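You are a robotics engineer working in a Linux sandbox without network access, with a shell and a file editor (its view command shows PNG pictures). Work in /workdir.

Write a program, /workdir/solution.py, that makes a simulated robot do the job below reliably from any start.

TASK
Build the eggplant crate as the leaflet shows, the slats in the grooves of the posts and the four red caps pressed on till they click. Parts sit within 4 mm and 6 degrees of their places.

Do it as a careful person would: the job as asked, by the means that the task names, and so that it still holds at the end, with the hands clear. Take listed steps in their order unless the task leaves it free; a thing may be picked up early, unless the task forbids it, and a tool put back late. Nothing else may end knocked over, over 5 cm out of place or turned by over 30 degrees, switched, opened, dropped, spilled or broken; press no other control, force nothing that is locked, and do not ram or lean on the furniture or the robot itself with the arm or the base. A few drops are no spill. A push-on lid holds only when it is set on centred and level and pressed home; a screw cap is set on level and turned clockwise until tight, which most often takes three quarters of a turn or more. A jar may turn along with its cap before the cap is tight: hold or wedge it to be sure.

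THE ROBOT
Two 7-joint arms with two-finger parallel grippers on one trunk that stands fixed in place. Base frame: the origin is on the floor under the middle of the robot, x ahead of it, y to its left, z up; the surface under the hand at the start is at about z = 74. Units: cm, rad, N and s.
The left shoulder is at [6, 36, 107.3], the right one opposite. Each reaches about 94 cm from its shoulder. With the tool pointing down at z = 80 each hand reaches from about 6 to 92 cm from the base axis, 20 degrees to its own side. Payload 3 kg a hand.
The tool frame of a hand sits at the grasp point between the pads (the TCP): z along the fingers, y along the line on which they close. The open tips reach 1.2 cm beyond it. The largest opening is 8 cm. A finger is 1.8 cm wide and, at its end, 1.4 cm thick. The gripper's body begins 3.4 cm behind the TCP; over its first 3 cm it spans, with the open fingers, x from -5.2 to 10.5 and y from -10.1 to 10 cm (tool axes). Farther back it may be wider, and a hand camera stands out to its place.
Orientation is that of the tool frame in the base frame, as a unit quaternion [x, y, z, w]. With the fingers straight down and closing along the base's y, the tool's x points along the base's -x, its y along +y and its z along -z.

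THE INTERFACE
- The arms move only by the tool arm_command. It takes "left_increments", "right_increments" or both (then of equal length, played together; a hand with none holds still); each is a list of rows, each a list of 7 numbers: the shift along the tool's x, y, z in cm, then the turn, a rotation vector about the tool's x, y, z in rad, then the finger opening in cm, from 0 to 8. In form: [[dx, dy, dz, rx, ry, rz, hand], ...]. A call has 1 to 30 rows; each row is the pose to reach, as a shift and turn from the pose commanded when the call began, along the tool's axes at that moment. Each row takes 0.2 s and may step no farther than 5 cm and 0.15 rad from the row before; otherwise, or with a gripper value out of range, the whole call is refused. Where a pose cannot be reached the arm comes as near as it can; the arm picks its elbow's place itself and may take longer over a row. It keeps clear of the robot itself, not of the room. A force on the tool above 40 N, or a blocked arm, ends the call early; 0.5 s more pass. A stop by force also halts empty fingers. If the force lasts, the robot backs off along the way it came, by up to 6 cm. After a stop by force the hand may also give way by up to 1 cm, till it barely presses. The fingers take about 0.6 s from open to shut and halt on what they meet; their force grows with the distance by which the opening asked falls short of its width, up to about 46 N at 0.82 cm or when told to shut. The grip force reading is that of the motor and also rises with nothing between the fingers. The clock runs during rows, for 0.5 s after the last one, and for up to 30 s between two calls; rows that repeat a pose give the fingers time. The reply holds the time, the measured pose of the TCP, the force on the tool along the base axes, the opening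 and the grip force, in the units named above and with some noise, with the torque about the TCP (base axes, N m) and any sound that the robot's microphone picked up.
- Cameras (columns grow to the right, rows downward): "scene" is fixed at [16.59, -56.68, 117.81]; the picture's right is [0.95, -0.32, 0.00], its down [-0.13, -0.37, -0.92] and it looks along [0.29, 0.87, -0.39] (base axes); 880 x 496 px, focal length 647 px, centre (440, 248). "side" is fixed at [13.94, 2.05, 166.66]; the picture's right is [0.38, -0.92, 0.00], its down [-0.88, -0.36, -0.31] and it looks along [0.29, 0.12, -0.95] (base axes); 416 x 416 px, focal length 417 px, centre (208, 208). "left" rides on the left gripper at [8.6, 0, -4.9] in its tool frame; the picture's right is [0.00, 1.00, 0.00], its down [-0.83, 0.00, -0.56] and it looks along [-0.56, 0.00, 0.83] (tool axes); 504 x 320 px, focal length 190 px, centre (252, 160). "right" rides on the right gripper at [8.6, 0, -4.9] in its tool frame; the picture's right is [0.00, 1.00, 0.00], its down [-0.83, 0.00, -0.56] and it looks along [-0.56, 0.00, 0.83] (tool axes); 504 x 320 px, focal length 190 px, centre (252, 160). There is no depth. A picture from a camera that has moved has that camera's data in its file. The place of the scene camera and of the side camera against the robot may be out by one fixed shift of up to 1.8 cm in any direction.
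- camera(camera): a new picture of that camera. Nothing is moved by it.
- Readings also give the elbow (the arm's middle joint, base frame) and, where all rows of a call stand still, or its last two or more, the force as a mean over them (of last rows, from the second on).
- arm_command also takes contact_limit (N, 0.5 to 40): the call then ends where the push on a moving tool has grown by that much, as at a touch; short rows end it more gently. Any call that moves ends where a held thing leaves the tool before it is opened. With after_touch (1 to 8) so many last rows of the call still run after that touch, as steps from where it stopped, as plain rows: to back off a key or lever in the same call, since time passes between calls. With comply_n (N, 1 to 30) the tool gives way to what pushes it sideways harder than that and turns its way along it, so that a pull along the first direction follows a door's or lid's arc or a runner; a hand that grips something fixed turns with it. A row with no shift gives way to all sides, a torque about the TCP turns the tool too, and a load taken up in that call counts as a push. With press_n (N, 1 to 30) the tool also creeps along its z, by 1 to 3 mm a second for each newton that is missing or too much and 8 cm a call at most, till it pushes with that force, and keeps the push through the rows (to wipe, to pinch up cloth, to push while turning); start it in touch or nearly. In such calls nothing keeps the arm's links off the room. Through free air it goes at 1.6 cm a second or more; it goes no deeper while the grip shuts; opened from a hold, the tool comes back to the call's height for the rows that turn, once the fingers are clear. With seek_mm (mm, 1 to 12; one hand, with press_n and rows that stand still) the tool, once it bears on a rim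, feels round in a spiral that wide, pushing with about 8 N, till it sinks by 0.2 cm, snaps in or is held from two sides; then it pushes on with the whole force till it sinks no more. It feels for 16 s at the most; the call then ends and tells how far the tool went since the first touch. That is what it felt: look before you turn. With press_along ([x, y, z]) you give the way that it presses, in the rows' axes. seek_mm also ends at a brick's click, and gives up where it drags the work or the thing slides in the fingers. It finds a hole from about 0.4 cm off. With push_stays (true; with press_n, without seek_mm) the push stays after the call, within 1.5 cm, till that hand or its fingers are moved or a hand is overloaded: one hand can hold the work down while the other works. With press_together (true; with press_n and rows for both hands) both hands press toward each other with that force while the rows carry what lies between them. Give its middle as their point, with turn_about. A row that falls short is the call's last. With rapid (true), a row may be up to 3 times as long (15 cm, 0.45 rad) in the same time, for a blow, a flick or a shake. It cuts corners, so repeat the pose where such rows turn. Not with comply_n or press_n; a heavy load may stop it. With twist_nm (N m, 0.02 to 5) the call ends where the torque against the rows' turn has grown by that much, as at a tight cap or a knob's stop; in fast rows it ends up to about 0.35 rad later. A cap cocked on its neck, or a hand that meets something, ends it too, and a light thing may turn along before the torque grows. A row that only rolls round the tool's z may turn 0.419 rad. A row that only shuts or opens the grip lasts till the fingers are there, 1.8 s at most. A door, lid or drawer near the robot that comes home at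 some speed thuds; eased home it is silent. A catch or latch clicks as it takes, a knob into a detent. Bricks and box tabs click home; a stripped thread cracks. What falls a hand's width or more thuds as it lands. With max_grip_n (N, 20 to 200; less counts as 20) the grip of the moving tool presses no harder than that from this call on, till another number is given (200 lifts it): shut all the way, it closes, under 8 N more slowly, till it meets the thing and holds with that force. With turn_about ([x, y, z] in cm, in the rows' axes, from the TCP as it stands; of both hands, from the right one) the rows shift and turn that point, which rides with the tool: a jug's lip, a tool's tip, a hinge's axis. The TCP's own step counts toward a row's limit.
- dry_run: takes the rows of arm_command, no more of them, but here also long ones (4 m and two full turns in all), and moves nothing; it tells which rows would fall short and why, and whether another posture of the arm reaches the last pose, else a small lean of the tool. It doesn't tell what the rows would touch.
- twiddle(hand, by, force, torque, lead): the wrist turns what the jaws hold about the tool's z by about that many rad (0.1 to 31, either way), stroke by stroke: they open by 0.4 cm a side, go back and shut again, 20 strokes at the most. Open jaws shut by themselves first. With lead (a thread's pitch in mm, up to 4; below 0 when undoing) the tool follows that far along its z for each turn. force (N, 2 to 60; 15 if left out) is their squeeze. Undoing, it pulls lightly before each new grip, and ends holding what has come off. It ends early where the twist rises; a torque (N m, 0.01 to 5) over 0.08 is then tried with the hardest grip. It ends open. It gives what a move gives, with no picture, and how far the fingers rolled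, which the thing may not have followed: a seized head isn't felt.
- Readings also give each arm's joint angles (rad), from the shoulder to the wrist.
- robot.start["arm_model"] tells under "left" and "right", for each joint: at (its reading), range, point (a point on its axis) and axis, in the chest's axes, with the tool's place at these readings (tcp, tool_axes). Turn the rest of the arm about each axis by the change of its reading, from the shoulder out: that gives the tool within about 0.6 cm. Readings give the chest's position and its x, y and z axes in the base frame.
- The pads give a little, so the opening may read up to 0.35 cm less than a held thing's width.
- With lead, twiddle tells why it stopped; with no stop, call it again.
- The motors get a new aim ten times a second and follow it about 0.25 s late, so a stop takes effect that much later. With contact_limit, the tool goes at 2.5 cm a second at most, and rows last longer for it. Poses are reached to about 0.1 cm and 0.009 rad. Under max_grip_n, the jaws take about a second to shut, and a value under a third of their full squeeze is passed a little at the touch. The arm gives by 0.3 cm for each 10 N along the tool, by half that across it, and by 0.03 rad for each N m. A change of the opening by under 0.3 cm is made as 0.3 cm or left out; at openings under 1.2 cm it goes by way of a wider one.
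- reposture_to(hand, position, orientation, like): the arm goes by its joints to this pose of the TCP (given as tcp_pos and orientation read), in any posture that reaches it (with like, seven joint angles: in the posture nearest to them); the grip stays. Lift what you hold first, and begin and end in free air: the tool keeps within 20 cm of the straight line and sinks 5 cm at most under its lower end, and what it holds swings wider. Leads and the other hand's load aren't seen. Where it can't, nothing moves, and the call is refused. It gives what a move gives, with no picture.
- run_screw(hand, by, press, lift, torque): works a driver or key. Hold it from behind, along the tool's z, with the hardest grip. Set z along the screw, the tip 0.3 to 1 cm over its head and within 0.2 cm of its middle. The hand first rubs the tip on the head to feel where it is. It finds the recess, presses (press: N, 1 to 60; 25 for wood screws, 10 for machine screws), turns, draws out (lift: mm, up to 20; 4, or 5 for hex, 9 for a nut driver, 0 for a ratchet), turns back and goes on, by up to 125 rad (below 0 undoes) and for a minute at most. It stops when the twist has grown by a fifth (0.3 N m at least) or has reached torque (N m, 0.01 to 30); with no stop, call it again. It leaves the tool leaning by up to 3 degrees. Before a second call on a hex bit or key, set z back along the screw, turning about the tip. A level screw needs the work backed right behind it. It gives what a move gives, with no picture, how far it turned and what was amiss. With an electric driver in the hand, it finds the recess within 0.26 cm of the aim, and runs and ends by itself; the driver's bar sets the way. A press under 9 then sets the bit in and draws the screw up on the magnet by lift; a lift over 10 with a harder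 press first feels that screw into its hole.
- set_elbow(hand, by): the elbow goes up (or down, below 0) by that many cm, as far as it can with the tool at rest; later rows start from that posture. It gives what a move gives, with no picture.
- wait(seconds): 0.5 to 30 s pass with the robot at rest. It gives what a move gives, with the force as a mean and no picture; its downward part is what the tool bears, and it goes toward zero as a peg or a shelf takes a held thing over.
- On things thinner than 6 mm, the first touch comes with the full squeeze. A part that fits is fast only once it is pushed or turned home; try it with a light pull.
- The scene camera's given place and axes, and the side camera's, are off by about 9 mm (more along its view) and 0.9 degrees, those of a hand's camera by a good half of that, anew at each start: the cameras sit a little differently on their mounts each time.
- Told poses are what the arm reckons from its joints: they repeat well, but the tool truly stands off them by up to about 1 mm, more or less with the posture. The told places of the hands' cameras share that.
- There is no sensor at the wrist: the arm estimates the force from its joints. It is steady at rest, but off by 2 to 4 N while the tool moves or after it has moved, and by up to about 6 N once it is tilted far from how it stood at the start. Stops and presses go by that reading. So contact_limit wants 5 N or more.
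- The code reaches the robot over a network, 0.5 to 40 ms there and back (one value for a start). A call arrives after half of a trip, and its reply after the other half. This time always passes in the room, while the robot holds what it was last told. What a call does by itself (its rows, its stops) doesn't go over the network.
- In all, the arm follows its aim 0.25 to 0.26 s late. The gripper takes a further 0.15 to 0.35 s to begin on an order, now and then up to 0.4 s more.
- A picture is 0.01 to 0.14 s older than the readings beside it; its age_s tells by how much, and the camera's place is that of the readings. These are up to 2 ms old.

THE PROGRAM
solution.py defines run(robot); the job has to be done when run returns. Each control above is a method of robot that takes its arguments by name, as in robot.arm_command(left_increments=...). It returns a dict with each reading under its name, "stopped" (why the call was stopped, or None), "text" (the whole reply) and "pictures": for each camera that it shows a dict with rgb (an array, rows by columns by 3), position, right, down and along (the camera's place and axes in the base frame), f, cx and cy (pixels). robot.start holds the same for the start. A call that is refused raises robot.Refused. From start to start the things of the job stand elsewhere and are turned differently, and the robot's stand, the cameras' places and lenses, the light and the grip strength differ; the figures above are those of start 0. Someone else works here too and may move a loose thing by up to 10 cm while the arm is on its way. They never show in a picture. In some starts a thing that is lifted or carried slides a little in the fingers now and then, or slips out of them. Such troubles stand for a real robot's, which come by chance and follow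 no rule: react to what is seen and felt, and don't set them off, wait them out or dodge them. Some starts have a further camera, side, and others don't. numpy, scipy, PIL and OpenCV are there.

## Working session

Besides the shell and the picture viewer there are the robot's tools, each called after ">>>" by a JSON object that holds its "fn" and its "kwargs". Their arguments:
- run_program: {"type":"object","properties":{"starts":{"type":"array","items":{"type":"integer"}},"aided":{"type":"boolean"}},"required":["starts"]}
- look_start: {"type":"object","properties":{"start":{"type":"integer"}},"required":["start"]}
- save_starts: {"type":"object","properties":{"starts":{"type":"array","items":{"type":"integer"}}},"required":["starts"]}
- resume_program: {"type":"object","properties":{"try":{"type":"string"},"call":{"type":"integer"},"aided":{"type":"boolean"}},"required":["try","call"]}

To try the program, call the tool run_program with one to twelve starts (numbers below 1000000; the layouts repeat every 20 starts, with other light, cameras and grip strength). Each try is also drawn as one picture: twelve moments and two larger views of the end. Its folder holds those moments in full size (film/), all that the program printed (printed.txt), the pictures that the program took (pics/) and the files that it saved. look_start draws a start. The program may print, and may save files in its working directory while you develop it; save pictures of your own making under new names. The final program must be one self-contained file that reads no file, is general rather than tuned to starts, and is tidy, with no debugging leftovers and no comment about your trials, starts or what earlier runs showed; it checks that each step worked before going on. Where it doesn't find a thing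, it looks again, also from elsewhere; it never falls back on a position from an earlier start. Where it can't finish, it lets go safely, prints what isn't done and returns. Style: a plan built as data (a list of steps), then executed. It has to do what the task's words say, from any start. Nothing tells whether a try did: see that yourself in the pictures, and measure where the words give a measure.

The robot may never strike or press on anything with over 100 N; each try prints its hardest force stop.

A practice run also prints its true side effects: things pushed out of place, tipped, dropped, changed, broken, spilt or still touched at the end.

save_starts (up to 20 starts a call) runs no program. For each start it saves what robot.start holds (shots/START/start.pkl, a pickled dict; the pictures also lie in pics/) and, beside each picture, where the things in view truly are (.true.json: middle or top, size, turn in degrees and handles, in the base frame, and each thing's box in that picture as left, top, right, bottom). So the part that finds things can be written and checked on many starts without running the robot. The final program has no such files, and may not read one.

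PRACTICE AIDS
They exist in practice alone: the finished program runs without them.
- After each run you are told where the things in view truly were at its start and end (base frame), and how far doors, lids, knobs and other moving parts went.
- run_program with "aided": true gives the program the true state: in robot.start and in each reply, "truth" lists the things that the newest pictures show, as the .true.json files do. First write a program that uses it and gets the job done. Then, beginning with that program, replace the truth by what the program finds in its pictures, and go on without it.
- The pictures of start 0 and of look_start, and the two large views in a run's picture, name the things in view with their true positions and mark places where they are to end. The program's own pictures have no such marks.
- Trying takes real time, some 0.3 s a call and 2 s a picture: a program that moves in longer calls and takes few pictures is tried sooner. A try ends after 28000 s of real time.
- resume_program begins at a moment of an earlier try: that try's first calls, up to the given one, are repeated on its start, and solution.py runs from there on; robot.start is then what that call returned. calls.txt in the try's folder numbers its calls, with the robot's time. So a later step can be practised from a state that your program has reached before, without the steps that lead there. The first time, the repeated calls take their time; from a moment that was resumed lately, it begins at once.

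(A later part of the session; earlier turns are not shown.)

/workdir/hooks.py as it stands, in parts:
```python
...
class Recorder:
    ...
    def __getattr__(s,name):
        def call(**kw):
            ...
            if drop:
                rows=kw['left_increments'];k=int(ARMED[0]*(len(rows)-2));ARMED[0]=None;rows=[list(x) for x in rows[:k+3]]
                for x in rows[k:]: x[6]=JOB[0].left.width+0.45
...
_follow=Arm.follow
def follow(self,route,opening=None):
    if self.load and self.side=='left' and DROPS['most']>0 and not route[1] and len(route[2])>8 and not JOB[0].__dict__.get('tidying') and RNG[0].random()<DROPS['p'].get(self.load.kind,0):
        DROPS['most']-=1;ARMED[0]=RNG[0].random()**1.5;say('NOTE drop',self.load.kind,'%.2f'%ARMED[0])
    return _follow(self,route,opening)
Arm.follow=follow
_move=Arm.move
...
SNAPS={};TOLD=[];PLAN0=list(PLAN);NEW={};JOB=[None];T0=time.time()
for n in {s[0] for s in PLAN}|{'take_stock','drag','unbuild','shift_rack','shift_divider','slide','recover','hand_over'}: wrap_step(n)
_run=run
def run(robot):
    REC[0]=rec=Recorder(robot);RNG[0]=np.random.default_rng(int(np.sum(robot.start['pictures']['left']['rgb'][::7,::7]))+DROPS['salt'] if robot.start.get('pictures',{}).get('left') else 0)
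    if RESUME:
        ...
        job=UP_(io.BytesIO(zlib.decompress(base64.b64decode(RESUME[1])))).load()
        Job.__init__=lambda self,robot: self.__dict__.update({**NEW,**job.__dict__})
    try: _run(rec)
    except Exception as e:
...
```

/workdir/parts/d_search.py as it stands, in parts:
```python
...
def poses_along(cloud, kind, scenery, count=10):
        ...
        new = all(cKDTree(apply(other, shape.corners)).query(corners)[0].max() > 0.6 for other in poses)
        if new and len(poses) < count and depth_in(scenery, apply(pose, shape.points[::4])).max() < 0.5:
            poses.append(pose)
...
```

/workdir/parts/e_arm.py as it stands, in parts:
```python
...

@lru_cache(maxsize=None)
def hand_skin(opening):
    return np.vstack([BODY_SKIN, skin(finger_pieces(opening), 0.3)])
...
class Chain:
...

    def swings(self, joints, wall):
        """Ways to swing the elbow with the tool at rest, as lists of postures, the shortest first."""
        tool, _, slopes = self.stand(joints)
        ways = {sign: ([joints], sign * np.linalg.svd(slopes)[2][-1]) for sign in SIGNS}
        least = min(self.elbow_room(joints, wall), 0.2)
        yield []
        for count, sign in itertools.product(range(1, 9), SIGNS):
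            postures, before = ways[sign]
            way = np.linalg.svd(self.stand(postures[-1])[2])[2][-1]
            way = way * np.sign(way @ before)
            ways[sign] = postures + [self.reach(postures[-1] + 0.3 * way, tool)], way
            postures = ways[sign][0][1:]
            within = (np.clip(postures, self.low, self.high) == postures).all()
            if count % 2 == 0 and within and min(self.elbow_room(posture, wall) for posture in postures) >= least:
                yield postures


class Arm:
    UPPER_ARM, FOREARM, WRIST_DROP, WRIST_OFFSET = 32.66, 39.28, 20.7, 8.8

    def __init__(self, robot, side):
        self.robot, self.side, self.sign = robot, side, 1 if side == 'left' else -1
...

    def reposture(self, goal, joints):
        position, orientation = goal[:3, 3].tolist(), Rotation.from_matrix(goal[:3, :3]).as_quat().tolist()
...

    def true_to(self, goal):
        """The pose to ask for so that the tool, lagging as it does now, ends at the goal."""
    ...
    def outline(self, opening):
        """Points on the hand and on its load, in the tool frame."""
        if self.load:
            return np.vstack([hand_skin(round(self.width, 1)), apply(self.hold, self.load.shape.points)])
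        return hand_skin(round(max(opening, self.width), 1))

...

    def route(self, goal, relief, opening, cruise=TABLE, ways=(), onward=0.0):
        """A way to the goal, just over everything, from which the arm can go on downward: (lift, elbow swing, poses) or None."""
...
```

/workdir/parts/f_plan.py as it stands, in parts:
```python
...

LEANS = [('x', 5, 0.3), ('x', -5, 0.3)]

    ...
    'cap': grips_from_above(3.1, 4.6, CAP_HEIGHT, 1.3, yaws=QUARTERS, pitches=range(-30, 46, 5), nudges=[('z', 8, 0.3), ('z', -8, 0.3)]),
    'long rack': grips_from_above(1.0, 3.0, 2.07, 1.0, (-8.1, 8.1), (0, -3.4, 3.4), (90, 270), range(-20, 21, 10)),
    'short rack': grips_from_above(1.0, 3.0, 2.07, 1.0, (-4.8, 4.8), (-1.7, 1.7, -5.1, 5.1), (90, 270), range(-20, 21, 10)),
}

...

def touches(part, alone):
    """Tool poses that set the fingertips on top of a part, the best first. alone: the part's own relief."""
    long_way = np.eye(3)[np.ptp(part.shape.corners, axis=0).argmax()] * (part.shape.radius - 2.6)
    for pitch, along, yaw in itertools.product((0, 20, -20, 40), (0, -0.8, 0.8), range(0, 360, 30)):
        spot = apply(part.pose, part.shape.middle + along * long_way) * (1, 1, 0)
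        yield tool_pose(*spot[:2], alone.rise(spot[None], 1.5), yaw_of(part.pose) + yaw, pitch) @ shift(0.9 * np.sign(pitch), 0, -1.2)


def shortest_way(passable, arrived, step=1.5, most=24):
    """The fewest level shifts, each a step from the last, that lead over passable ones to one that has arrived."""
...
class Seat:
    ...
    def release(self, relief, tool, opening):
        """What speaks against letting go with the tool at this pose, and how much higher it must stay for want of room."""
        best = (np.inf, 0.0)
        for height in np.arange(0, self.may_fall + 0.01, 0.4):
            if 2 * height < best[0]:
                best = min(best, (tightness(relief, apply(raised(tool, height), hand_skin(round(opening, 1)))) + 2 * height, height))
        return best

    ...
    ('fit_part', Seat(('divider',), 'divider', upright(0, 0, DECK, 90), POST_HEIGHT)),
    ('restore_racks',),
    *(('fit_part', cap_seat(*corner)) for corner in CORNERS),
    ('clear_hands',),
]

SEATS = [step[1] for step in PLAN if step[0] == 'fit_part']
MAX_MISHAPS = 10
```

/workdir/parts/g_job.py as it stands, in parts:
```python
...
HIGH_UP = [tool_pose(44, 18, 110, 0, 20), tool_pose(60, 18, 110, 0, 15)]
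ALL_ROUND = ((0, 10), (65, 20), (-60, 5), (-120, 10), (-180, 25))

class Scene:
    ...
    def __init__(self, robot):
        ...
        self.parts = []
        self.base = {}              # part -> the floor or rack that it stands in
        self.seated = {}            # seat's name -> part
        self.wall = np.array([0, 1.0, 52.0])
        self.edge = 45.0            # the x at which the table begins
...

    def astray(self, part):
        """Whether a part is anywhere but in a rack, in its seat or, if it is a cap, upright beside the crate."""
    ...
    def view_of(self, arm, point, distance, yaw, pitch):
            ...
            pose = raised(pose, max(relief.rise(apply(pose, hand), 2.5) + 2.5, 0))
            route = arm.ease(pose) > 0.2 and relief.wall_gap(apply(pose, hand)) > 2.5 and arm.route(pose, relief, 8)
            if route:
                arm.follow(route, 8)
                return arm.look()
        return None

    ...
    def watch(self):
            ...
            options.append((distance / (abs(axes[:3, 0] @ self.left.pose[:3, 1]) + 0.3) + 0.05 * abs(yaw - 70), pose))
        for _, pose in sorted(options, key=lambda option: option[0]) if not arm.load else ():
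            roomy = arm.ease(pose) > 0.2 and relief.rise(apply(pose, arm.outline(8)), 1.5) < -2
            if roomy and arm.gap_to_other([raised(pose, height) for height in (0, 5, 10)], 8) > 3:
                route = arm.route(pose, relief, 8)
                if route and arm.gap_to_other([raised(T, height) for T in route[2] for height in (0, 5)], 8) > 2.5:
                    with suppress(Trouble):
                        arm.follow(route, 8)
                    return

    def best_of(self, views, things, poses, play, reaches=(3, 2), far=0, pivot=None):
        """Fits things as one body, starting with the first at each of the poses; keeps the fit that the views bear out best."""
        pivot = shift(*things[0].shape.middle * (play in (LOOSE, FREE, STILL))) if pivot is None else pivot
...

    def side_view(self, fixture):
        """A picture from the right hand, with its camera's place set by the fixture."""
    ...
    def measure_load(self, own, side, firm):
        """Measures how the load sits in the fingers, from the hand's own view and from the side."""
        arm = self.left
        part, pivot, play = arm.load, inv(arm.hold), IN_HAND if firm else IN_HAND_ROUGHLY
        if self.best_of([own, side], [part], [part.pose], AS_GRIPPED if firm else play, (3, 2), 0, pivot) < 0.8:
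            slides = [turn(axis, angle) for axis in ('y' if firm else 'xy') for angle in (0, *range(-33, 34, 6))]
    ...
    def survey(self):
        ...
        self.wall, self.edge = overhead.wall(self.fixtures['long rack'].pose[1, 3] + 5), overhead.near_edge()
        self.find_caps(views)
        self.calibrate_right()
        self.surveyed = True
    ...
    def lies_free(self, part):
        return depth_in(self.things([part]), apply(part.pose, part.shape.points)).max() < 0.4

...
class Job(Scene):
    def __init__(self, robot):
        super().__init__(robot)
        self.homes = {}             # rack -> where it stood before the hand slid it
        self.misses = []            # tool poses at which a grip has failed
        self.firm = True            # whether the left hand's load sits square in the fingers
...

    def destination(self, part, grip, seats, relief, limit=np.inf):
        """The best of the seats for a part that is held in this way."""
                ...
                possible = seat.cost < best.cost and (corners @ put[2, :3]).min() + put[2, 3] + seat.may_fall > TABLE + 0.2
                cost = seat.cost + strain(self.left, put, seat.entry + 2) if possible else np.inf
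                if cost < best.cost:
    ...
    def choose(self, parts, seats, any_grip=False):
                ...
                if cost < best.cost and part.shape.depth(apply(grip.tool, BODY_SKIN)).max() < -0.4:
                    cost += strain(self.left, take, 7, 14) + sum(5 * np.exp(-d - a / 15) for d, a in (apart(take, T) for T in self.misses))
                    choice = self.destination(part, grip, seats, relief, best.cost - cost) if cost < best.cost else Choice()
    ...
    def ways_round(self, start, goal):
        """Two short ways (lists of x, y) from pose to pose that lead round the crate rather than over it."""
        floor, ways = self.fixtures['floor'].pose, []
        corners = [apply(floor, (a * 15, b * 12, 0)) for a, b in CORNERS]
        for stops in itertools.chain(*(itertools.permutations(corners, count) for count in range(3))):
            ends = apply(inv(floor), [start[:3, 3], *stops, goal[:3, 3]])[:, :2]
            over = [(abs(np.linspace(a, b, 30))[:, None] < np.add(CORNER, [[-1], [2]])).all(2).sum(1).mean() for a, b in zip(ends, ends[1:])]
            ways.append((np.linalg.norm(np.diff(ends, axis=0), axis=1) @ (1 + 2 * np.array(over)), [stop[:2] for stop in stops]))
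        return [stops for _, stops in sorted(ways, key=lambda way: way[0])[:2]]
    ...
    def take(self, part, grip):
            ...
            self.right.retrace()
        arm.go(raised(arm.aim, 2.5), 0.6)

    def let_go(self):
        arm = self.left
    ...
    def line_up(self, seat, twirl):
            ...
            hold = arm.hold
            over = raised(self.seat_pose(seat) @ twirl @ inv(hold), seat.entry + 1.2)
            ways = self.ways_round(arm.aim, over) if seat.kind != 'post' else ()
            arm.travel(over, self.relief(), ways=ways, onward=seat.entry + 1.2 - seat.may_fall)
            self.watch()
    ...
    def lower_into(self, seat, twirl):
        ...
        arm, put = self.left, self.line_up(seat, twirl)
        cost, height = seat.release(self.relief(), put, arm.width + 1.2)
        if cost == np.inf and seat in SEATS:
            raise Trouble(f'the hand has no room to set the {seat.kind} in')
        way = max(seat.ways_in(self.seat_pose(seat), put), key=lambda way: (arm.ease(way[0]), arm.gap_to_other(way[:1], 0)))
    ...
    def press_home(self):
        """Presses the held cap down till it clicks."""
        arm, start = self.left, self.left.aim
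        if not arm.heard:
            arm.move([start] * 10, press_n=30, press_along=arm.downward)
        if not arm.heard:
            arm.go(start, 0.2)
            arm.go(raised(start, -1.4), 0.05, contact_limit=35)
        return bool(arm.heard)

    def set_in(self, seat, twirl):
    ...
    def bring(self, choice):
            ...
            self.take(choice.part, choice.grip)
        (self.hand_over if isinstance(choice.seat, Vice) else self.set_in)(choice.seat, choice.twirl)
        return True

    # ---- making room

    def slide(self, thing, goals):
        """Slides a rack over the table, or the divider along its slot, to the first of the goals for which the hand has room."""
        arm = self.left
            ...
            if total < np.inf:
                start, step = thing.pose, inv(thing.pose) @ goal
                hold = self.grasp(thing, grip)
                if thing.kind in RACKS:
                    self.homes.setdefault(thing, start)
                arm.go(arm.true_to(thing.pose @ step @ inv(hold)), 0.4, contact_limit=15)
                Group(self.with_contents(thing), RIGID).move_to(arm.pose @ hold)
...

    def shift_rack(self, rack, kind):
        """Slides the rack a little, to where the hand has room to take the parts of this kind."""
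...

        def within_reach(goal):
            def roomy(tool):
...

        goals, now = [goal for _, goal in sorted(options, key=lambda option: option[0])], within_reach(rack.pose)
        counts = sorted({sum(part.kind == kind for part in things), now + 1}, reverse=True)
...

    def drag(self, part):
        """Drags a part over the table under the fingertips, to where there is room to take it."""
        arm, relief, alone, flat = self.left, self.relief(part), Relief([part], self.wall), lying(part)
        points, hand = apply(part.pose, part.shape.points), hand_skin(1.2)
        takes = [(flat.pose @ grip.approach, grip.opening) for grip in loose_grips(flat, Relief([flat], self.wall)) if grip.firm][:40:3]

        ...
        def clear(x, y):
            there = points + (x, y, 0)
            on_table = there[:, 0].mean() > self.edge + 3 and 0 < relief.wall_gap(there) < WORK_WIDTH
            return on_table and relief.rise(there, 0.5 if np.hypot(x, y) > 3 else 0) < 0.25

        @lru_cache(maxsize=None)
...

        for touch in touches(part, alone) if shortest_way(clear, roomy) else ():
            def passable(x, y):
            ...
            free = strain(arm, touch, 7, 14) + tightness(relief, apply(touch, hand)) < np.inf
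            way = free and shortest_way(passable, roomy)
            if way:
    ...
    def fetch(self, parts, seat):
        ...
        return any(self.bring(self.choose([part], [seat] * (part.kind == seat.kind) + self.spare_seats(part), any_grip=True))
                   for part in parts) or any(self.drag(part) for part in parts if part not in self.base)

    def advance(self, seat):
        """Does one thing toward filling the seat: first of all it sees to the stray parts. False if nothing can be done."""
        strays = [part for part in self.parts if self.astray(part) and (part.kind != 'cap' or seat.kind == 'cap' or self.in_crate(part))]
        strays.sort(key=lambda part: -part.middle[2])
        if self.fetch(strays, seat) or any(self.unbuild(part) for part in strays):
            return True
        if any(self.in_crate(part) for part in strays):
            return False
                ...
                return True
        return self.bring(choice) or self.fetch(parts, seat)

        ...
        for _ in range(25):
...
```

```bash
cd /workdir && cp -r parts parts_020 && cat > e21.py <<'E'
from ed import sub
import re
def cut(file,a,b,new):
    s=open(file).read();i=s.index(a);j=s.index(b,i) if b else len(s)
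    open(file,'w').write(s[:i]+new+s[j:])
A='parts/e_arm.py';F='parts/f_plan.py';G='parts/g_job.py';S='parts/d_search.py'
cut(A,'    def swings(self','\n\nclass Arm:','''    def swings(self, joints, wall):
        """Ways to swing the elbow with the tool at rest, as lists of postures, the shortest first."""
        yield []
        (tool, start, slopes), least, ways = self.stand(joints), min(self.elbow_room(joints, wall), 0.2), []
        for way in np.outer(SIGNS, np.linalg.svd(slopes)[2][-1]):
            now, mark, postures = joints, start, []
            for _ in range(26):
                now = self.reach(now + 0.15 * way, tool)
                _, elbow, slopes = self.stand(now)
                free = np.linalg.svd(slopes)[2][-1]
                way = free * np.sign(free @ way)
                if (np.clip(now, self.low, self.high) != now).any() or self.elbow_room(now, wall) < least or len(postures) > 7:
                    break
                if np.linalg.norm(elbow - mark) > 3.5:
                    mark, postures = elbow, postures + [now]
                    ways += [postures] * (len(postures) in (1, 2, 4, 6, 8))
        yield from sorted(ways, key=len)


Route = namedtuple('Route', 'lift swing poses')
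''')
cut(A,'    def reposture(self','    def true_to','''    def swing(self, tool, postures):
        """Swings the elbow through the postures, as far as the robot will, with the tool at rest."""
        position, orientation = tool[:3, 3].tolist(), Rotation.from_matrix(tool[:3, :3]).as_quat().tolist()
        with suppress(self.robot.Refused):
            for joints in postures:
                self.read(self.robot.reposture_to(hand=self.side, position=position, orientation=orientation, like=joints.tolist()))
                self.aim = self.pose
                if self.reply['stopped']:
                    raise Trouble(f'the {self.side} elbow stopped on its way')

''')
sub(A,('''        """Points on the hand and on its load, in the tool frame."""
        if self.load:
            return np.vstack([hand_skin(round(self.width, 1)), apply(self.hold, self.load.shape.points)])
''','''        """Points on the hand and on its load, which may slide down a little, in the tool frame."""
        if self.load:
            load = apply(self.hold, self.load.shape.points)
            return np.vstack([hand_skin(round(self.width, 1)), load, load + (0, 0, 0.9)])
'''))
cut(A,'    def route(self',None,'''    def route(self, goal, relief, opening, may_swing=True, ways=(), onward=0.0, berth=None):
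        """A route to the goal, just over everything, from which the arm can go onward down; berth: room to leave the other hand."""
        points, step = self.outline(opening), 2.0 if self.load else 3.5
        gap = min(1.0, *(relief.wall_gap(apply(T, points)) - 0.1 for T in (self.aim, goal)))
        best = (0.0, None)
        for path in self.paths(goal, [*ways, [], [(48, 20 * self.sign)]]):
            outlines = [apply(pose_at(c), points) for c in path]
            if min(relief.wall_gap(outline) for outline in outlines) < gap:
                continue
            path[:, 2] = arch([c[2] + max(relief.rise(outline, 1.5) + 1.5, 0) for c, outline in zip(path, outlines)])
            top, *poses = (pose_at(c) for c in spaced(path, step))
            lift = line(self.aim, top, step) + [top]
            poses += [poses[-1]] + line(poses[-1], goal, step)
            if berth and self.gap_to_other([raised(T, height) for T in poses for height in (0, 5)], opening) < berth:
                break
            joints = self.joints
            for T in lift:
                joints = self.chain.reach(joints, T)
            for swing in self.chain.swings(joints, relief.wall) if may_swing else [[]]:
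                comfort = self.chain.least_comfort([joints, *swing][-1], poses + line(goal, raised(goal, -onward)), relief.wall)
                if comfort > best[0] and (swing or self.allows(lift + poses)):
                    best = comfort + 0.15, Route(lift, swing, poses)
                if best[0] > 0.75:
                    break
            if best[0] > 0.4:
                break
        return best[1]

    def follow(self, poses, opening):
        """Goes through the poses, and a little way back if it is stopped."""
        if not self.move(poses, opening):
            self.go(poses[max(np.argmin([sum(apart(T, self.pose)) for T in poses]) - 3, 0)], 2.0)
            raise Trouble(f'the {self.side} hand stopped on its way')

    def get_to(self, goal, relief, opening=None, **wishes):
        """Goes to the goal if there is a route. After a swing of the elbow it plans anew from the posture that it truly has."""
        opening = self.opening if opening is None else opening
        route = self.route(goal, relief, opening, **wishes)
        for _ in range(2):
            if route and route.swing:
                self.follow(route.lift, opening)
                self.swing(route.lift[-1], route.swing)
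                route = self.route(goal, relief, opening, False, **wishes) or self.route(goal, relief, opening, **wishes)
        if route is None or route.swing:
            return False
        self.follow(route.lift + route.poses, opening)
        return True

    def travel(self, goal, relief, opening=None, **wishes):
        """Goes to the goal, if need be by way of a pose in the open."""
        for detour in (None, tool_pose(52, 18 * self.sign, 104, -45 * self.sign, 10)):
            if (detour is None or self.get_to(detour, relief, opening)) and self.get_to(goal, relief, opening, **wishes):
                return
        raise Trouble(f'the {self.side} hand has no free way')
''')
sub(F,('        best = (np.inf, 0.0)\n        for height in np.arange(0, self.may_fall + 0.01, 0.4):\n            if 2 * height < best[0]:\n                best = min(best, (tightness(relief, apply(raised(tool, height), hand_skin(round(opening, 1)))) + 2 * height, height))\n        return best',
'''        best = (np.inf, self.may_fall)
        for height in np.arange(0, self.may_fall + 0.01, 0.4):
            if 2 * height < best[0]:
                cost = tightness(relief, apply(raised(tool, height), hand_skin(round(opening, 1)))) + 2 * height
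                best = (cost, height) if cost < best[0] else best
        return best'''),
("    ('restore_racks',),\n    *(('fit_part', cap_seat(*corner)) for corner in CORNERS),\n","    ('restore_racks',),\n    *(('fit_part', cap_seat(*corner)) for corner in CORNERS),\n    ('restore_racks',),\n"),
('MAX_MISHAPS = 10','MAX_MISHAPS = 8                         # in a row, without a further part set in'))
cut(F,'def shortest_way','\n\n# ---','''def shortest_way(yaw, passable, arrived, step=1.5, most=24):
    """The fewest level shifts, on a grid turned by yaw, that lead over passable ones to one that has arrived."""
    axes, ways, queue = step * turn('z', yaw)[:2, :2], {(0, 0): []}, [(0, 0)]
    for cell in queue:
        if len(ways[cell]) > 1 and arrived(*axes @ cell):
            return ways[cell]
        for move in sorted(itertools.product((-1, 0, 1), repeat=2), key=lambda move: np.hypot(*move)):
            near = cell[0] + move[0], cell[1] + move[1]
            if near not in ways and len(ways[cell]) < most:
                ways[near] = ways[cell] + [shift(*axes @ near)]
                queue += [near] * bool(passable(*axes @ near))
    return None
''')
sub(S,('''@lru_cache(maxsize=None)
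def edge_field''','''def overlap(shape, pose, things):
    """How deep a shape at this pose reaches into the things; a post's tenon may be in a hole."""
    return depth_in(things, apply(pose, shape.points[shape.points[:, 2] >= 0])).max()


@lru_cache(maxsize=None)
def edge_field'''),('depth_in(scenery, apply(pose, shape.points[::4])).max() < 0.5','overlap(shape, pose, scenery) < 0.5'))
sub(G,('depth_in(self.things([part]), apply(part.pose, part.shape.points)).max() < 0.4','overlap(part.shape, part.pose, self.things([part])) < 0.4'),
('''            route = arm.ease(pose) > 0.2 and relief.wall_gap(apply(pose, hand)) > 2.5 and arm.route(pose, relief, 8)
            if route:
                arm.follow(route, 8)
                return arm.look()
''','''            if arm.ease(pose) > 0.2 and relief.wall_gap(apply(pose, hand)) > 2.5 and arm.get_to(pose, relief, 8):
                return arm.look()
'''),
('''        for _, pose in sorted(options, key=lambda option: option[0]) if not arm.load else ():
            roomy = arm.ease(pose) > 0.2 and relief.rise(apply(pose, arm.outline(8)), 1.5) < -2
            if roomy and arm.gap_to_other([raised(pose, height) for height in (0, 5, 10)], 8) > 3:
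                route = arm.route(pose, relief, 8)
                if route and arm.gap_to_other([raised(T, height) for T in route[2] for height in (0, 5)], 8) > 2.5:
                    with suppress(Trouble):
                        arm.follow(route, 8)
                    return
''','''        with suppress(Trouble):
            for _, pose in sorted(options, key=lambda option: option[0]) if not arm.load else ():
                roomy = arm.ease(pose) > 0.2 and relief.rise(apply(pose, arm.outline(8)), 1.5) < -2
                if roomy and arm.gap_to_other([raised(pose, z) for z in (0, 5, 10)], 8) > 3 and arm.get_to(pose, relief, 8, berth=2.5):
                    return
'''),
('''    def astray(self, part):''','''    def on_table(self, points):
        """Whether something with these points lies safely on the free part of the table."""
        return points[:, 0].mean() > self.edge + 3 and 0 < (self.wall[2] - points[:, :2] @ self.wall[:2]).min() < WORK_WIDTH

    def astray(self, part):'''),
('''    def side_view(self, fixture):''','''    def stands_flat(self, fixture):
        """Whether a look shows that the floor or a rack still stands on the table."""
        things, before = self.with_contents(fixture), fixture.pose
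        share = self.best_of([self.left.look()], things, [before], LOOSE, (6, 4, 3, 2), 10)
        risen = apply(fixture.pose, fixture.shape.corners)[:, 2].max() - apply(before, fixture.shape.corners)[:, 2].max()
        Group(things, RIGID).move_to(before)
        return share > 0.55 and risen < 0.8

    def side_view(self, fixture):'''),
('''        self.misses = []            # tool poses at which a grip has failed''','''        self.misses = []            # tool poses at which taking or setting has failed of late'''),
('''    def destination(self''','''    def failed_before(self, tool):
        return sum(8 * np.exp(-distance / 3 - angle / 15) for distance, angle in (apart(tool, T) for T in self.misses))

    def destination(self'''),
('cost = seat.cost + strain(self.left, put, seat.entry + 2) if possible else np.inf','cost = seat.cost + strain(self.left, put, seat.entry + HOVER) + self.failed_before(put) if possible else np.inf'),
('sum(5 * np.exp(-d - a / 15) for d, a in (apart(take, T) for T in self.misses))','self.failed_before(take)'),
("ALL_ROUND = (","HOVER = 2.2                             # a load is measured this far over where it first meets its seat\nALL_ROUND = ("),
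('''that lead round the crate rather than over it."""
        floor, ways = self.fixtures['floor'].pose, []
''','''that lead round the crate's front rather than over or behind it."""
        floor, ways = self.fixtures['floor'].pose, []
        behind = 0, 4 * np.sign(apply(inv(floor), self.fixtures['leaflet'].middle)[1])
'''),
('''            over = [(abs(np.linspace(a, b, 30))[:, None] < np.add(CORNER, [[-1], [2]])).all(2).sum(1).mean() for a, b in zip(ends, ends[1:])]
''','''            legs = [np.linspace(a, b, 30)[:, None] - behind for a, b in zip(ends, ends[1:])]
            over = [(abs(leg) < np.add(CORNER, [(-1, 3), (2, 6)])).all(2).sum(1).mean() for leg in legs]
'''),
('''        arm = self.left
        arm.hold = self.grasp(part, grip)
''','''        """Lifts a part, and sets it down again if it is jammed so that the crate comes along."""
        arm, in_crate = self.left, self.in_crate(part)
        arm.hold = self.grasp(part, grip)
'''),
('''        arm.go(raised(arm.aim, 2.5), 0.6)

''','''        start = arm.aim
        arm.go(raised(start, 2.5), 0.6)
        if in_crate and not self.stands_flat(self.fixtures['floor']):
            arm.go(start, 0.3, contact_limit=8)
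            self.misses.append(start)
            self.let_go()
            raise Trouble(f'the {part.kind} is jammed in the crate')

'''),
('inv(hold), seat.entry + 1.2)','inv(hold), seat.entry + HOVER)'),('onward=seat.entry + 1.2 - seat.may_fall','onward=seat.entry + HOVER - seat.may_fall'),
('''        cost, height = seat.release(self.relief(), put, arm.width + 1.2)
        if cost == np.inf and seat in SEATS:
''','''        relief, opening = self.relief(), round(arm.width + 1.2, 1)
        height = seat.release(relief, put, opening)[1]
        if seat in SEATS and relief.rise(apply(raised(put, height), hand_skin(opening)), 0.125) > 0.15:
'''),
('''        """Presses the held cap down till it clicks."""
        arm, start = self.left, self.left.aim
        if not arm.heard:
            arm.move([start] * 10, press_n=30, press_along=arm.downward)
        if not arm.heard:
            arm.go(start, 0.2)
            arm.go(raised(start, -1.4), 0.05, contact_limit=35)
        return bool(arm.heard)
''','''        """Presses the held cap down, harder by steps, till it clicks."""
        arm = self.left
        if not arm.heard:
            arm.move([arm.aim] * 10, press_n=30, press_along=arm.downward)
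        if not arm.heard:
            arm.go(raised(arm.aim, -0.6), 0.04, contact_limit=6)
        if not arm.heard:
            arm.go(raised(arm.aim, -0.6), 0.2)
        return bool(arm.heard)
'''),
('''        (self.hand_over if isinstance(choice.seat, Vice) else self.set_in)(choice.seat, choice.twirl)
        return True
''','''        try:
            (self.hand_over if isinstance(choice.seat, Vice) else self.set_in)(choice.seat, choice.twirl)
        finally:
            if self.left.load:
                self.misses.append(self.seat_pose(choice.seat) @ choice.twirl @ choice.grip.tool)
        return True
'''),
('''            on_table = there[:, 0].mean() > self.edge + 3 and 0 < relief.wall_gap(there) < WORK_WIDTH
            return on_table and relief.rise(there, 0.5 if np.hypot(x, y) > 3 else 0) < 0.25
''','''            return self.on_table(there) and relief.rise(there, margin if np.hypot(x, y) > 3 else 0) < 0.25
'''),
('''    def drag(self, part):
        """Drags a part over the table under the fingertips, to where there is room to take it."""
''','''    def drag(self, part, margin):
        """Drags a part under the fingertips, this far clear of other things, to where there is room to take it."""
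'''),
('if shortest_way(clear, roomy) else ()','if shortest_way(yaw, clear, roomy) else ()'),('shortest_way(passable, roomy)','shortest_way(yaw, passable, roomy)'),
("        points, hand = apply(part.pose, part.shape.points), hand_skin(1.2)\n","        points, hand, yaw = apply(part.pose, part.shape.points), hand_skin(1.2), heading(part)\n"),
('''                   for part in parts) or any(self.drag(part) for part in parts if part not in self.base)
''','''                   for part in parts)

    def free(self, part):
        """Does one thing toward making room to take a stray part."""
        return self.drag(part, 0.5) or self.unbuild(part) or self.pull_away(part) or self.drag(part, 0)
'''),
('''        strays.sort(key=lambda part: -part.middle[2])
        if self.fetch(strays, seat) or any(self.unbuild(part) for part in strays):
            return True
''','''        strays.sort(key=lambda part: (part.kind == 'post' and lean_of(part.pose) < 10, -part.middle[2]))
        if any(self.fetch([part], seat) or self.free(part) for part in strays):
            if len(strays) > 1 and not self.right.load:
                self.take_stock()
            return True
'''),
('return self.bring(choice) or self.fetch(parts, seat)','return self.bring(choice) or self.fetch(parts, seat) or any(self.free(part) for part in parts if part not in self.base)'),
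('''            if not empty:
                return
''','''            if not empty:
                self.misses = []
                return
'''),
('''            if distance > 2.5 or angle > 15:
                self.slide(rack, [home])
''','''            if distance > 2.5 or angle > 15:
                goals = [(np.dot(apart(goal, home), (1, 0.2)), goal) for goal in self.rack_goals(rack)]
                self.slide(rack, [goal for off, goal in sorted(goals, key=lambda option: option[0]) if off < distance + 0.2 * angle - 1])
'''))
cut(G,'    def shift_rack(self','        def within_reach(goal)','''    def rack_goals(self, rack, *without):
        """The poses to which a rack can slide, the nearest first."""
        relief, foot, options = self.relief(*self.with_contents(rack), *without), rack.shape.points + 0.2 * UP, []
        for x, y, yaw in itertools.product(range(-6, 7, 2), range(-7, 8), (0, -10, 10, -20, 20)):
            way = [shift(k * x, k * y) @ rack.pose @ turn('z', k * yaw) for k in (0.5, 1)]
            if all(relief.rise(points, 0.5) < 0 < relief.wall_gap(points) - 0.5 and self.on_table(points) for points in (apply(T, foot) for T in way)):
                options.append((np.hypot(x, y) + 0.12 * abs(yaw), way[-1]))
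        return [goal for _, goal in sorted(options, key=lambda option: option[0])]

    def pull_away(self, part):
        """Slides a slat rack away from a part that lies near it."""
        outline = cKDTree(apply(part.pose, part.shape.points)[:, :2])
        for rack in (self.fixtures['long rack'], self.fixtures['short rack']):
            def gap(pose):
                return min(outline.query(apply(pose, rack.shape.points)[:, :2])[0].min(), 7)
            goals = [goal for goal in self.rack_goals(rack, part) if gap(goal) > gap(rack.pose) + 2] if gap(rack.pose) < 5 else []
            if self.slide(rack, sorted(goals, key=lambda goal: -gap(goal))):
                self.take_stock()
                return True
        return False

    def shift_rack(self, rack, kind):
        """Slides the rack a little, to where the hand has room to take the parts of this kind."""
        arm, things = self.left, self.with_contents(rack)
        relief = self.relief(*things)

''')
sub(G,('goals, now = [goal for _, goal in sorted(options, key=lambda option: option[0])], within_reach(rack.pose)','goals, now = self.rack_goals(rack), within_reach(rack.pose)'))
cut(G,'def run(robot)',None,'''def run(robot):
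    job, mishaps, most_seated = Job(robot), 0, 0
    while mishaps < MAX_MISHAPS:
        try:
            if mishaps:
                job.recover()
            for name, *arguments in PLAN:
                getattr(job, name)(*arguments)
            return
        except (Trouble, robot.Refused) as trouble:
            print('Mishap:', trouble)
            mishaps = 1 if len(job.seated) > most_seated else mishaps + 1
            most_seated = max(most_seated, len(job.seated))
    job.give_up()
''')
sub(F,('''def touches(part, alone):
    """Tool poses that set the fingertips on top of a part, the best first. alone: the part's own relief."""
    long_way = np.eye(3)[np.ptp(part.shape.corners, axis=0).argmax()] * (part.shape.radius - 2.6)
    for pitch, along, yaw in itertools.product((0, 20, -20, 40), (0, -0.8, 0.8), range(0, 360, 30)):
        spot = apply(part.pose, part.shape.middle + along * long_way) * (1, 1, 0)
        yield tool_pose(*spot[:2], alone.rise(spot[None], 1.5), yaw_of(part.pose) + yaw, pitch) @ shift(0.9 * np.sign(pitch), 0, -1.2)
''','''def heading(part):
    """The way that a part's length runs over the table, in degrees."""
    x, y, _ = part.pose[:3, np.ptp(part.shape.corners, axis=0).argmax()]
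    return np.degrees(np.arctan2(y, x))


def touches(part, alone):
    """Tool poses that set the fingertips on top of a part, the best first. alone: the part's own relief."""
    long_way = np.eye(3)[np.ptp(part.shape.corners, axis=0).argmax()] * (part.shape.radius - 2.6)
    for pitch, along, yaw in itertools.product((0, 20, -20, 40), (0, -0.8, 0.8), range(0, 360, 30)):
        spot = apply(part.pose, part.shape.middle + along * long_way) * (1, 1, 0)
        yield tool_pose(*spot[:2], alone.rise(spot[None], 1.5), heading(part) + yaw, pitch) @ shift(0.9 * np.sign(pitch), 0, -1.2)
'''))
E
python e21.py && python build.py && grep -n "cruise" parts/*.py; sed -n 1,30p parts/a_geometry.py; cat build.py
```

```text
"""Builds the eggplant crate: floor, posts, two rings of slats, divider, caps.

Lengths are in cm, angles in degrees unless a name says otherwise. A pose is a 4 x 4 matrix.
"""
import copy
import itertools
from collections import namedtuple
from contextlib import suppress
from functools import lru_cache

import cv2
import numpy as np
from scipy.ndimage import distance_transform_edt, gaussian_filter1d
from scipy.spatial import ConvexHull, cKDTree
from scipy.spatial.transform import Rotation


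# ------------------------------------------------------------------ geometry

UP = np.array([0.0, 0.0, 1.0])
DOWN = np.diag([-1.0, 1.0, -1.0])
SIGNS = (-1, 1)


def unit(v):
    return v / (np.linalg.norm(v, axis=-1, keepdims=True) + 1e-12)


def frame(axes=np.eye(3), origin=(0, 0, 0)):
    T = np.eye(4)
import sys,glob
src=''.join(open(f).read() for f in sorted(glob.glob('parts/[a-y]_*.py')))
open('core.py','w').write(src)
for extra in sys.argv[1:]:
    if extra.endswith('.pkl'):
        import zlib,base64,re
        k,c=0,int(re.findall(r'call(\d+)',extra)[0])
        src+='\nRESUME=(%d,%r);CALL0=%d\n'%(k,base64.b64encode(zlib.compress(open(extra,'rb').read())),c)
    elif '=' in extra: src+='\n'+extra+'\n'
    else: src+='\n\n'+open(extra).read()
open('solution.py','w').write(src)
```

```bash
cd /workdir && cat > e22.py <<'E'
from ed import sub
G='parts/g_job.py'
sub(G,("        self.homes = {}             # rack -> where it stood before the hand slid it\n",""),
("        self.base = {}              # part -> the floor or rack that it stands in\n","        self.base = {}              # part -> the floor or rack that it stands in\n        self.homes = {}             # slat rack -> where it stood at first\n"),
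("        self.find_caps(views)\n","        self.homes = {self.fixtures[kind]: self.fixtures[kind].pose for kind in ('long rack', 'short rack')}\n        self.find_caps(views)\n"),
("""                start, step = thing.pose, inv(thing.pose) @ goal
                hold = self.grasp(thing, grip)
                if thing.kind in RACKS:
                    self.homes.setdefault(thing, start)
""","""                step = inv(thing.pose) @ goal
                hold = self.grasp(thing, grip)
"""),
("for rack in (self.fixtures['long rack'], self.fixtures['short rack']):","for rack in self.homes:"),
("for _ in range(25):","for _ in range(14):"))
sub('hooks.py',("k=int(ARMED[0]*(len(rows)-2));","k=min(ARMED[0],len(rows)-3);"),
("""def follow(self,route,opening=None):
    if self.load and self.side=='left' and DROPS['most']>0 and not route[1] and len(route[2])>8 and not JOB[0].__dict__.get('tidying') and RNG[0].random()<DROPS['p'].get(self.load.kind,0):
        DROPS['most']-=1;ARMED[0]=RNG[0].random()**1.5;say('NOTE drop',self.load.kind,'%.2f'%ARMED[0])
    return _follow(self,route,opening)
""","""def follow(self,poses,opening):
    if self.load and self.side=='left' and DROPS['most']>0 and len(poses)>10 and not JOB[0].__dict__.get('tidying') and RNG[0].random()<DROPS['p'].get(self.load.kind,0):
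        DROPS['most']-=1;ARMED[0]=1+int(RNG[0].exponential(3.5)) if RNG[0].random()<0.85 else int(RNG[0].random()*len(poses));say('NOTE drop',self.load.kind,'row',ARMED[0],'of',len(poses))
    return _follow(self,poses,opening)
"""),("'shift_rack','shift_divider'","'shift_rack','pull_away','shift_divider'"))
E
python e22.py && python build.py && python lg.py 020 0 0 999 200 '!!|fingers met' | head; grep -n "met something" -B8 runs/020_start0/log.txt | cut -c1-260 | head -24
```

```text
!! Trouble in fit_part the fingers met something beside the cap
431-     best divider (54.27 16.95 75.79|-176.3 0.1 0.1) d [0.00 0.01 -0.00|-0.0 0.0 0.0] 0.85
432-== restore_racks #333 t 825
433-== fit_part ('cap', -1, -1) #333 t 825
434-   choose 1.7 ('cap', -1, -1) w3.1   cap (30.59 10.60 74.38|-22.7 0.0 0.0) at [31, 11, 76, -23, 8, 18] put [61, 8, 86, 4, -1, 20] open 4.6 0.8s
435-  #334 r (41.98 -42.07 105.95|50.1 -10.1 0.5) err [-0.02, -0.07, -0.05] w 8.0 F [-2.05, -1.0, 0.1] ey -66  
436-  #336 l (30.66 10.60 81.07|-22.9 20.0 -0.0) err [0.07, 0.0, 0.0] w 4.6 F [1.17, -0.32, -1.49] ey 28  
437-     best cap (30.63 10.61 74.38|-22.7 -0.1 0.0) d [0.03 0.03 0.00|0.0 -0.1 -0.0] 0.98
438-  #338 l (30.73 10.49 77.44|-22.8 19.9 0.1) err [0.16, -0.04, 1.37] w 4.6 F [0.7, 0.1, 0.9] ey 27 {'contact_limit': 8} stopped in row 10 (left hand): the force on the tool changed by as much as was asked; the commanded pose now lies on the row's line, as f
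439:!! Trouble in fit_part the fingers met something beside the cap
```

```bash
cd /workdir && cat > t48.py <<'E'
from dev import *
import sys
j=stock(sys.argv[1],int(sys.argv[2]));j.edge=getattr(j,'edge',44);j.homes={j.fixtures[k]:j.fixtures[k].pose for k in('long rack','short rack')};j.misses=[]
class Stop(Exception): pass
def travel(goal,*a,**k): print('travel',np.round(coordinates(goal),1)); raise Stop
j.left.travel=travel;j.right.retrace=lambda:None
for p in j.parts:
    if j.astray(p) and (p.kind!='cap' or lean_of(p.pose)>20):
        print(p.kind,P(p.pose));t=time.time()
        print(show(j,j.choose([p],j.spare_seats(p),True)),'%.1f'%(time.time()-t))
        for name,f in (('drag',lambda:j.drag(p,0.5)),('unbuild',lambda:j.unbuild(p)),('pull',lambda:j.pull_away(p)),('drag0',lambda:j.drag(p,0))):
            t=time.time()
            try: print(name,f(),end=' ')
            except Stop:
                tb=sys.exc_info()[2]
                while tb:
                    L=tb.tb_frame.f_locals;fn=tb.tb_frame.f_code.co_name
                    if fn=='drag': print(name,[T[:2,3].round(1).tolist() for T in L['way']],end=' ')
                    if fn=='slide': print(name,L['thing'].kind,D(inv(L['thing'].pose)@L['goal']),end=' ')
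                    tb=tb.tb_next
            print('%.1fs'%(time.time()-t))
E
python t48.py 018_start51 187 2>&1 | cut -c1-250 | tail -12; python t48.py 020_start51 337 2>&1 | cut -c1-250 | tail; python t48.py 020_start3 223 2>&1 | cut -c1-250 | head -9
```

```text
long slat (68.30 33.93 74.25|-156.9 0.1 55.1)
NONE 5.2
drag False 0.9s
unbuild False 7.7s
pull False 0.6s
drag0 False 0.6s
short slat (80.78 14.66 74.31|85.0 0.1 -88.4)
NONE 0.7
drag False 0.4s
unbuild False 1.5s
pull False 0.3s
drag0 False 0.5s
long slat (52.02 21.63 81.87|-86.8 -5.5 -178.5)
5.5 rack 2 w0.7 firm [52, 21, 81, -87, 0, 0] [53, 41, 78, 23, -2, 5] 4.2
drag False 0.8s
unbuild False 2.6s
pull False 0.3s
drag0 False 0.8s
post (51.60 30.58 75.95|-86.9 -5.5 0.1)
3.4 rack 2 w2.4 firm [52, 31, 85, -87, 10, 1] [42, 30, 85, -79, 15, 3] 2.4
drag False 0.4s
```

```bash
cd /workdir && grep -n "#338 l" runs/020_start0/log.txt | cut -c1-600; python - <<'E' 2>&1 | tail -32 | cut -c1-200
from dev import *
R=Run('020_start0');print(R.tape[337][2]['text'][:1500]);print(np.round(R.tape[337][1]['left_increments'],2).tolist());print(R.tape[335][2]['left_joint angles'])
j=stock('018_start51',187);j.edge=44
rack=j.fixtures['long rack'];part=[p for p in j.parts if j.astray(p)][0]
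outline = cKDTree(apply(part.pose, part.shape.points)[:, :2])
gap=lambda pose: min(outline.query(apply(pose, rack.shape.points)[:, :2])[0].min(), 7)
G=j.rack_goals(rack,part);print(len(G),gap(rack.pose),sorted(round(gap(g),1) for g in G)[-5:])
here=j.relief(rack)
for g in GRIPS['long rack']:
    T=rack.pose@g.tool;t=tightness(here,apply(T,hand_skin(g.opening)));s=strain(j.left,T,10)
    if t+s<np.inf: print(np.round(coordinates(T)),t,s)
E
```

```text
438:  #338 l (30.73 10.49 77.44|-22.8 19.9 0.1) err [0.16, -0.04, 1.37] w 4.6 F [0.7, 0.1, 0.9] ey 27 {'contact_limit': 8} stopped in row 10 (left hand): the force on the tool changed by as much as was asked; the commanded pose now lies on the row's line, as far along as the tool got
clock: 661.4
left_tcp_pos: [30.73, 10.49, 77.44]
left_orientation: [0.195, 0.965, 0.035, -0.169]
left_ft_force: [0.7, 0.1, 0.9]
left_wrist_torque: [0.12, 0.17, 0.19]
left_grip_width: 4.6
left_gripper_force: 0.0
left_joint angles: [0.443, 0.302, 0.293, 2.62, 0.051, 0.562, 0.293]
left_elbow: [20.3, 26.6, 135.11]
right_tcp_pos: [41.96, -42.01, 106.0]
right_orientation: [-0.422, 0.902, 0.041, 0.078]
right_ft_force: [-1.2, 0.7, 0.2]
right_wrist_torque: [-0.09, -0.25, 0.02]
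right_grip_width: 8.0
right_gripper_force: 0.0
right_joint angles: [1.075, -1.395, -1.045, 2.613, -0.977, 1.499, -0.255]
right_elbow: [-2.21, -66.1, 116.89]
left joints allow a turn about the tool's z of: [4.712, -1.92]
chest position: [-0.0, 0.0, 107.31]
chest axes: [[1.0, 0.0, 0.0001], [0.0, 1.0, 0.0], [-0.0001, 0.0, 1.0]]
stopped in row 10 (left hand): the force on the tool changed by as much as was asked; the commanded pose now lies on the row's line, as far along as the tool got
[[-0.23, -0.02, 0.63, 0.0, -0.0, -0.0, 4.6], [-0.47, -0.05, 1.25, 0.0, -0.0, -0.0, 4.6], [-0.7, -0.07, 1.88, 0.0, -0.0, -0.0, 4.6], [-0.7, -0.07, 1.88, 0.0, -0.0, -0.0, 4.6], [-0.84, -0.07, 2.28, 0.0,
[0.426, 0.178, 0.321, 2.642, 0.101, 0.661, 0.262]
199 0.02199503966370124 [np.float64(3.2), np.float64(3.7), np.float64(3.9), np.float64(4.1), np.float64(5.0)]
```

```bash
cd /workdir && python - <<'E' 2>&1 | tail -32 | cut -c1-200
from dev import *
j=stock('018_start51',187);j.edge=44
rack=j.fixtures['long rack'];print(P(rack.pose),j.level,[P(p.pose) for p in j.with_contents(rack)])
here=j.relief(rack)
for g in GRIPS['long rack']:
    T=rack.pose@g.tool;pts=apply(T,hand_skin(g.opening));s=strain(j.left,T,10)
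    if g.cost<3.2 and s<np.inf:
        here.rise(pts,0.25);r=here.widened[0.25][tuple(here.cells(pts).T)]-pts[:,2];k=r.argmax()
        print(np.round(coordinates(T)),'%.2f'%r[k],hand_skin(g.opening)[k].round(2),s)
E
```

```text
[ 75.  43.  76. 110.  -9.  -3.] 1.87 [-0.95  2.   -0.6 ] 1.501805918968108
[ 58.  44.  76. -70.   0.   0.] 1.10 [ 0.99  2.88 -1.33] 1.5944116607716645
[ 58.  44.  76. -70.   9.   3.] 3.31 [0.9 2.9 1.2] 0.5565798464798656
[ 58.  44.  76. 110.   0.   0.] 0.69 [-1.02 -3.5  -1.73] 2.337381601125724
[ 58.  44.  76. 110.  -9.  -3.] 1.86 [-0.95 -2.   -0.6 ] 1.4594212731569272
[ 60.  38.  76. -70.   0.   0.] 0.36 [ 1.04  3.6  -2.06] 1.2734080330960764
[ 60.  38.  76. -70.   9.   3.] 3.31 [0.9  2.67 1.2 ] 0.007295094438916183
[ 60.  38.  76. 110.  -9.  -3.] 2.80 [ 9.25  0.83 -4.8 ] 1.5000729271367024
[ 74.  46.  76. -70.  -9.  -3.] 3.32 [-0.9 -1.5  1.2] 0.0
[ 74.  46.  77. -70.  19.   7.] 1.96 [-0.95 -2.   -0.6 ] 0.0
[ 74.  46.  77. 110. -19.  -7.] 3.02 [0.9 1.5 1.2] 0.03948321950862688
[ 59.  41.  76. -70.  -9.  -3.] 3.31 [-0.9  2.9  1.2] 1.4974394278577803
[ 59.  41.  77. -70.  19.   7.] 1.95 [-0.95  2.95 -0.6 ] 0.0
[ 59.  41.  77. 110. -19.  -7.] 3.01 [ 0.9  -2.67  1.2 ] 0.5894804792105635
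[ 73.  49.  76. -70.  -9.  -3.] 1.87 [ 0.95 -2.   -0.6 ] 0.0
[ 73.  49.  77. -70.  19.   7.] 3.02 [ 0.9 -1.5  1.2] 0.0
[ 73.  49.  77. 110. -19.  -7.] 1.96 [-0.95  2.   -0.6 ] 0.0
[ 75.  43.  76. -70.  -9.  -3.] 1.87 [ 0.95 -2.   -0.6 ] 0.0
[ 75.  43.  77. -70.  19.   7.] 3.02 [ 0.9 -1.5  1.2] 0.0
[ 75.  43.  77. 110. -19.  -7.] 1.96 [-0.95  2.   -0.6 ] 0.33040590149487403
[ 58.  44.  76. -70.  -9.  -3.] 1.86 [ 0.95  2.   -0.6 ] 1.4594212731569272
[ 58.  44.  77. -70.  19.   7.] 3.01 [0.9 2.9 1.2] 0.0
[ 58.  44.  77. 110. -19.  -7.] 1.95 [-0.95 -2.95 -0.6 ] 0.42784118945216887
[ 60.  38.  76. -70.  -9.  -3.] 1.62 [ 0.96  2.29 -0.84] 1.5000729271367024
[ 60.  38.  77. -70.  19.   7.] 6.38 [-5.25  0.21 -4.73] 0.0
[ 60.  38.  77. 110. -19.  -7.] 1.95 [-0.95 -2.   -0.6 ] 0.7301075196283978
[ 74.  46.  77. -70. -19.  -7.] 3.07 [-0.75 -1.85  1.2 ] 0.0
[ 59.  41.  77. -70. -19.  -7.] 3.10 [-0.64  2.9   1.2 ] 0.5894804792105635
[ 73.  49.  77. -70. -19.  -7.] 1.96 [ 0.95 -2.   -0.6 ] 0.0
[ 75.  43.  77. -70. -19.  -7.] 1.96 [ 0.95 -2.   -0.6 ] 0.0
[ 58.  44.  77. -70. -19.  -7.] 1.95 [ 0.95  2.95 -0.6 ] 0.42784118945216887
[ 60.  38.  77. -70. -19.  -7.] 1.95 [ 0.95  2.   -0.6 ] 0.7301075196283978
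```

```bash
cd /workdir && cat > e23.py <<'E'
from ed import sub
sub('parts/f_plan.py',("""    'long rack': grips_from_above(1.0, 3.0, 2.07, 1.0, (-8.1, 8.1), (0, -3.4, 3.4), (90, 270), range(-20, 21, 10)),
    'short rack': grips_from_above(1.0, 3.0, 2.07, 1.0, (-4.8, 4.8), (-1.7, 1.7, -5.1, 5.1), (90, 270), range(-20, 21, 10)),
""","""    'long rack': rack_grips(LONG, 4),
    'short rack': rack_grips(SHORT, 5),
"""),("LEANS = [",'''def rack_grips(length, count):
    """Grips on the teeth between a rack's slots."""
    across = [y + aside for y in rack_slots(count - 1) for aside in (0, -0.5, 0.5)]
    return grips_from_above(1.0, 3.0, 2.07, 1.0, (0.8 - length / 2, length / 2 - 0.8), across, (90, 270), range(-20, 21, 10))


LEANS = ['''))
E
python e23.py && python build.py && python t48.py 018_start51 187 2>&1 | cut -c1-250 | tail -12
```

```text
long slat (68.30 33.93 74.25|-156.9 0.1 55.1)
NONE 3.2
drag False 0.7s
unbuild False 7.6s
travel [ 75.5  42.5  81.4 -70.2   9.5   3.4]
pull long rack [3.27 -8.62 -0.01|0.0 0.0 -20.0] 0.7s
drag0 False 0.6s
```

```bash
cd /workdir && cat > e24.py <<'E'
from ed import sub
sub('hooks.py',("        Job.__init__=lambda self,robot: self.__dict__.update({**NEW,**job.__dict__})\n","""        job.homes=job.homes or {job.fixtures[k]:job.fixtures[k].pose for k in('long rack','short rack')}
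        _init=Job.__init__
        def init(self,robot):
            _init(self,robot) if 'arm_model' in robot.start else None
            self.__dict__.update({**dict(edge=44,asides=itertools.cycle((0,-1,1)),surveyed=True,level=TABLE),**job.__dict__})
            self.left.read(robot.start);self.right.read(robot.start)
        Job.__init__=init
"""),("RNG[0]=np.random.default_rng(int(np.sum(robot.start['pictures']['left']['rgb'][::7,::7]))+DROPS['salt'] if robot.start.get('pictures',{}).get('left') else 0)","RNG[0]=np.random.default_rng((int(np.sum(robot.start['pictures']['left']['rgb'][::7,::7])) if (robot.start.get('pictures') or {}).get('left') else 0)+DROPS['salt'])"))
E
python e24.py; grep -n "^ *\(22[0-4]\)\b" runs/020_start3/calls.txt | head -5; python - <<'E'
from dev import *
R=Run('020_start3')
for k in range(221,225): print(k,R.tape[k-1][0],list(R.tape[k-1][2].keys())[:8])
E
python build.py hooks.py runs/020_start3/stock_call223.pkl "PLAN[:]=PLAN[:7]+PLAN[-1:]"
```

```text
220:220 433.9 s camera
221:221 434.0 s dry_run
222:222 437.5 s arm_command
223:223 437.6 s camera
224:224 441.2 s dry_run
221 dry_run ['stopped', 'text', 'every row is in reach', 'truth', 'pictures']
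222 arm_command ['stopped', 'text', 'clock', 'left_tcp_pos', 'left_orientation', 'left_ft_force', 'left_mean force', 'left_wrist_torque']
223 camera ['stopped', 'text', 'taken', 'truth', 'pictures']
224 dry_run ['stopped', 'text', 'every row is in reach', 'truth', 'pictures']
```

```bash
cd /workdir && python - <<'E'
from ed import sub
sub('hooks.py',("            _init(self,robot) if 'arm_model' in robot.start else None\n",""),("            self.left.read(robot.start);self.right.read(robot.start)\n",""),("        _init=Job.__init__\n",""))
E
python build.py hooks.py runs/020_start3/stock_call223.pkl "PLAN[:]=PLAN[:7]+PLAN[-1:]"
```

```text
(no output)
```

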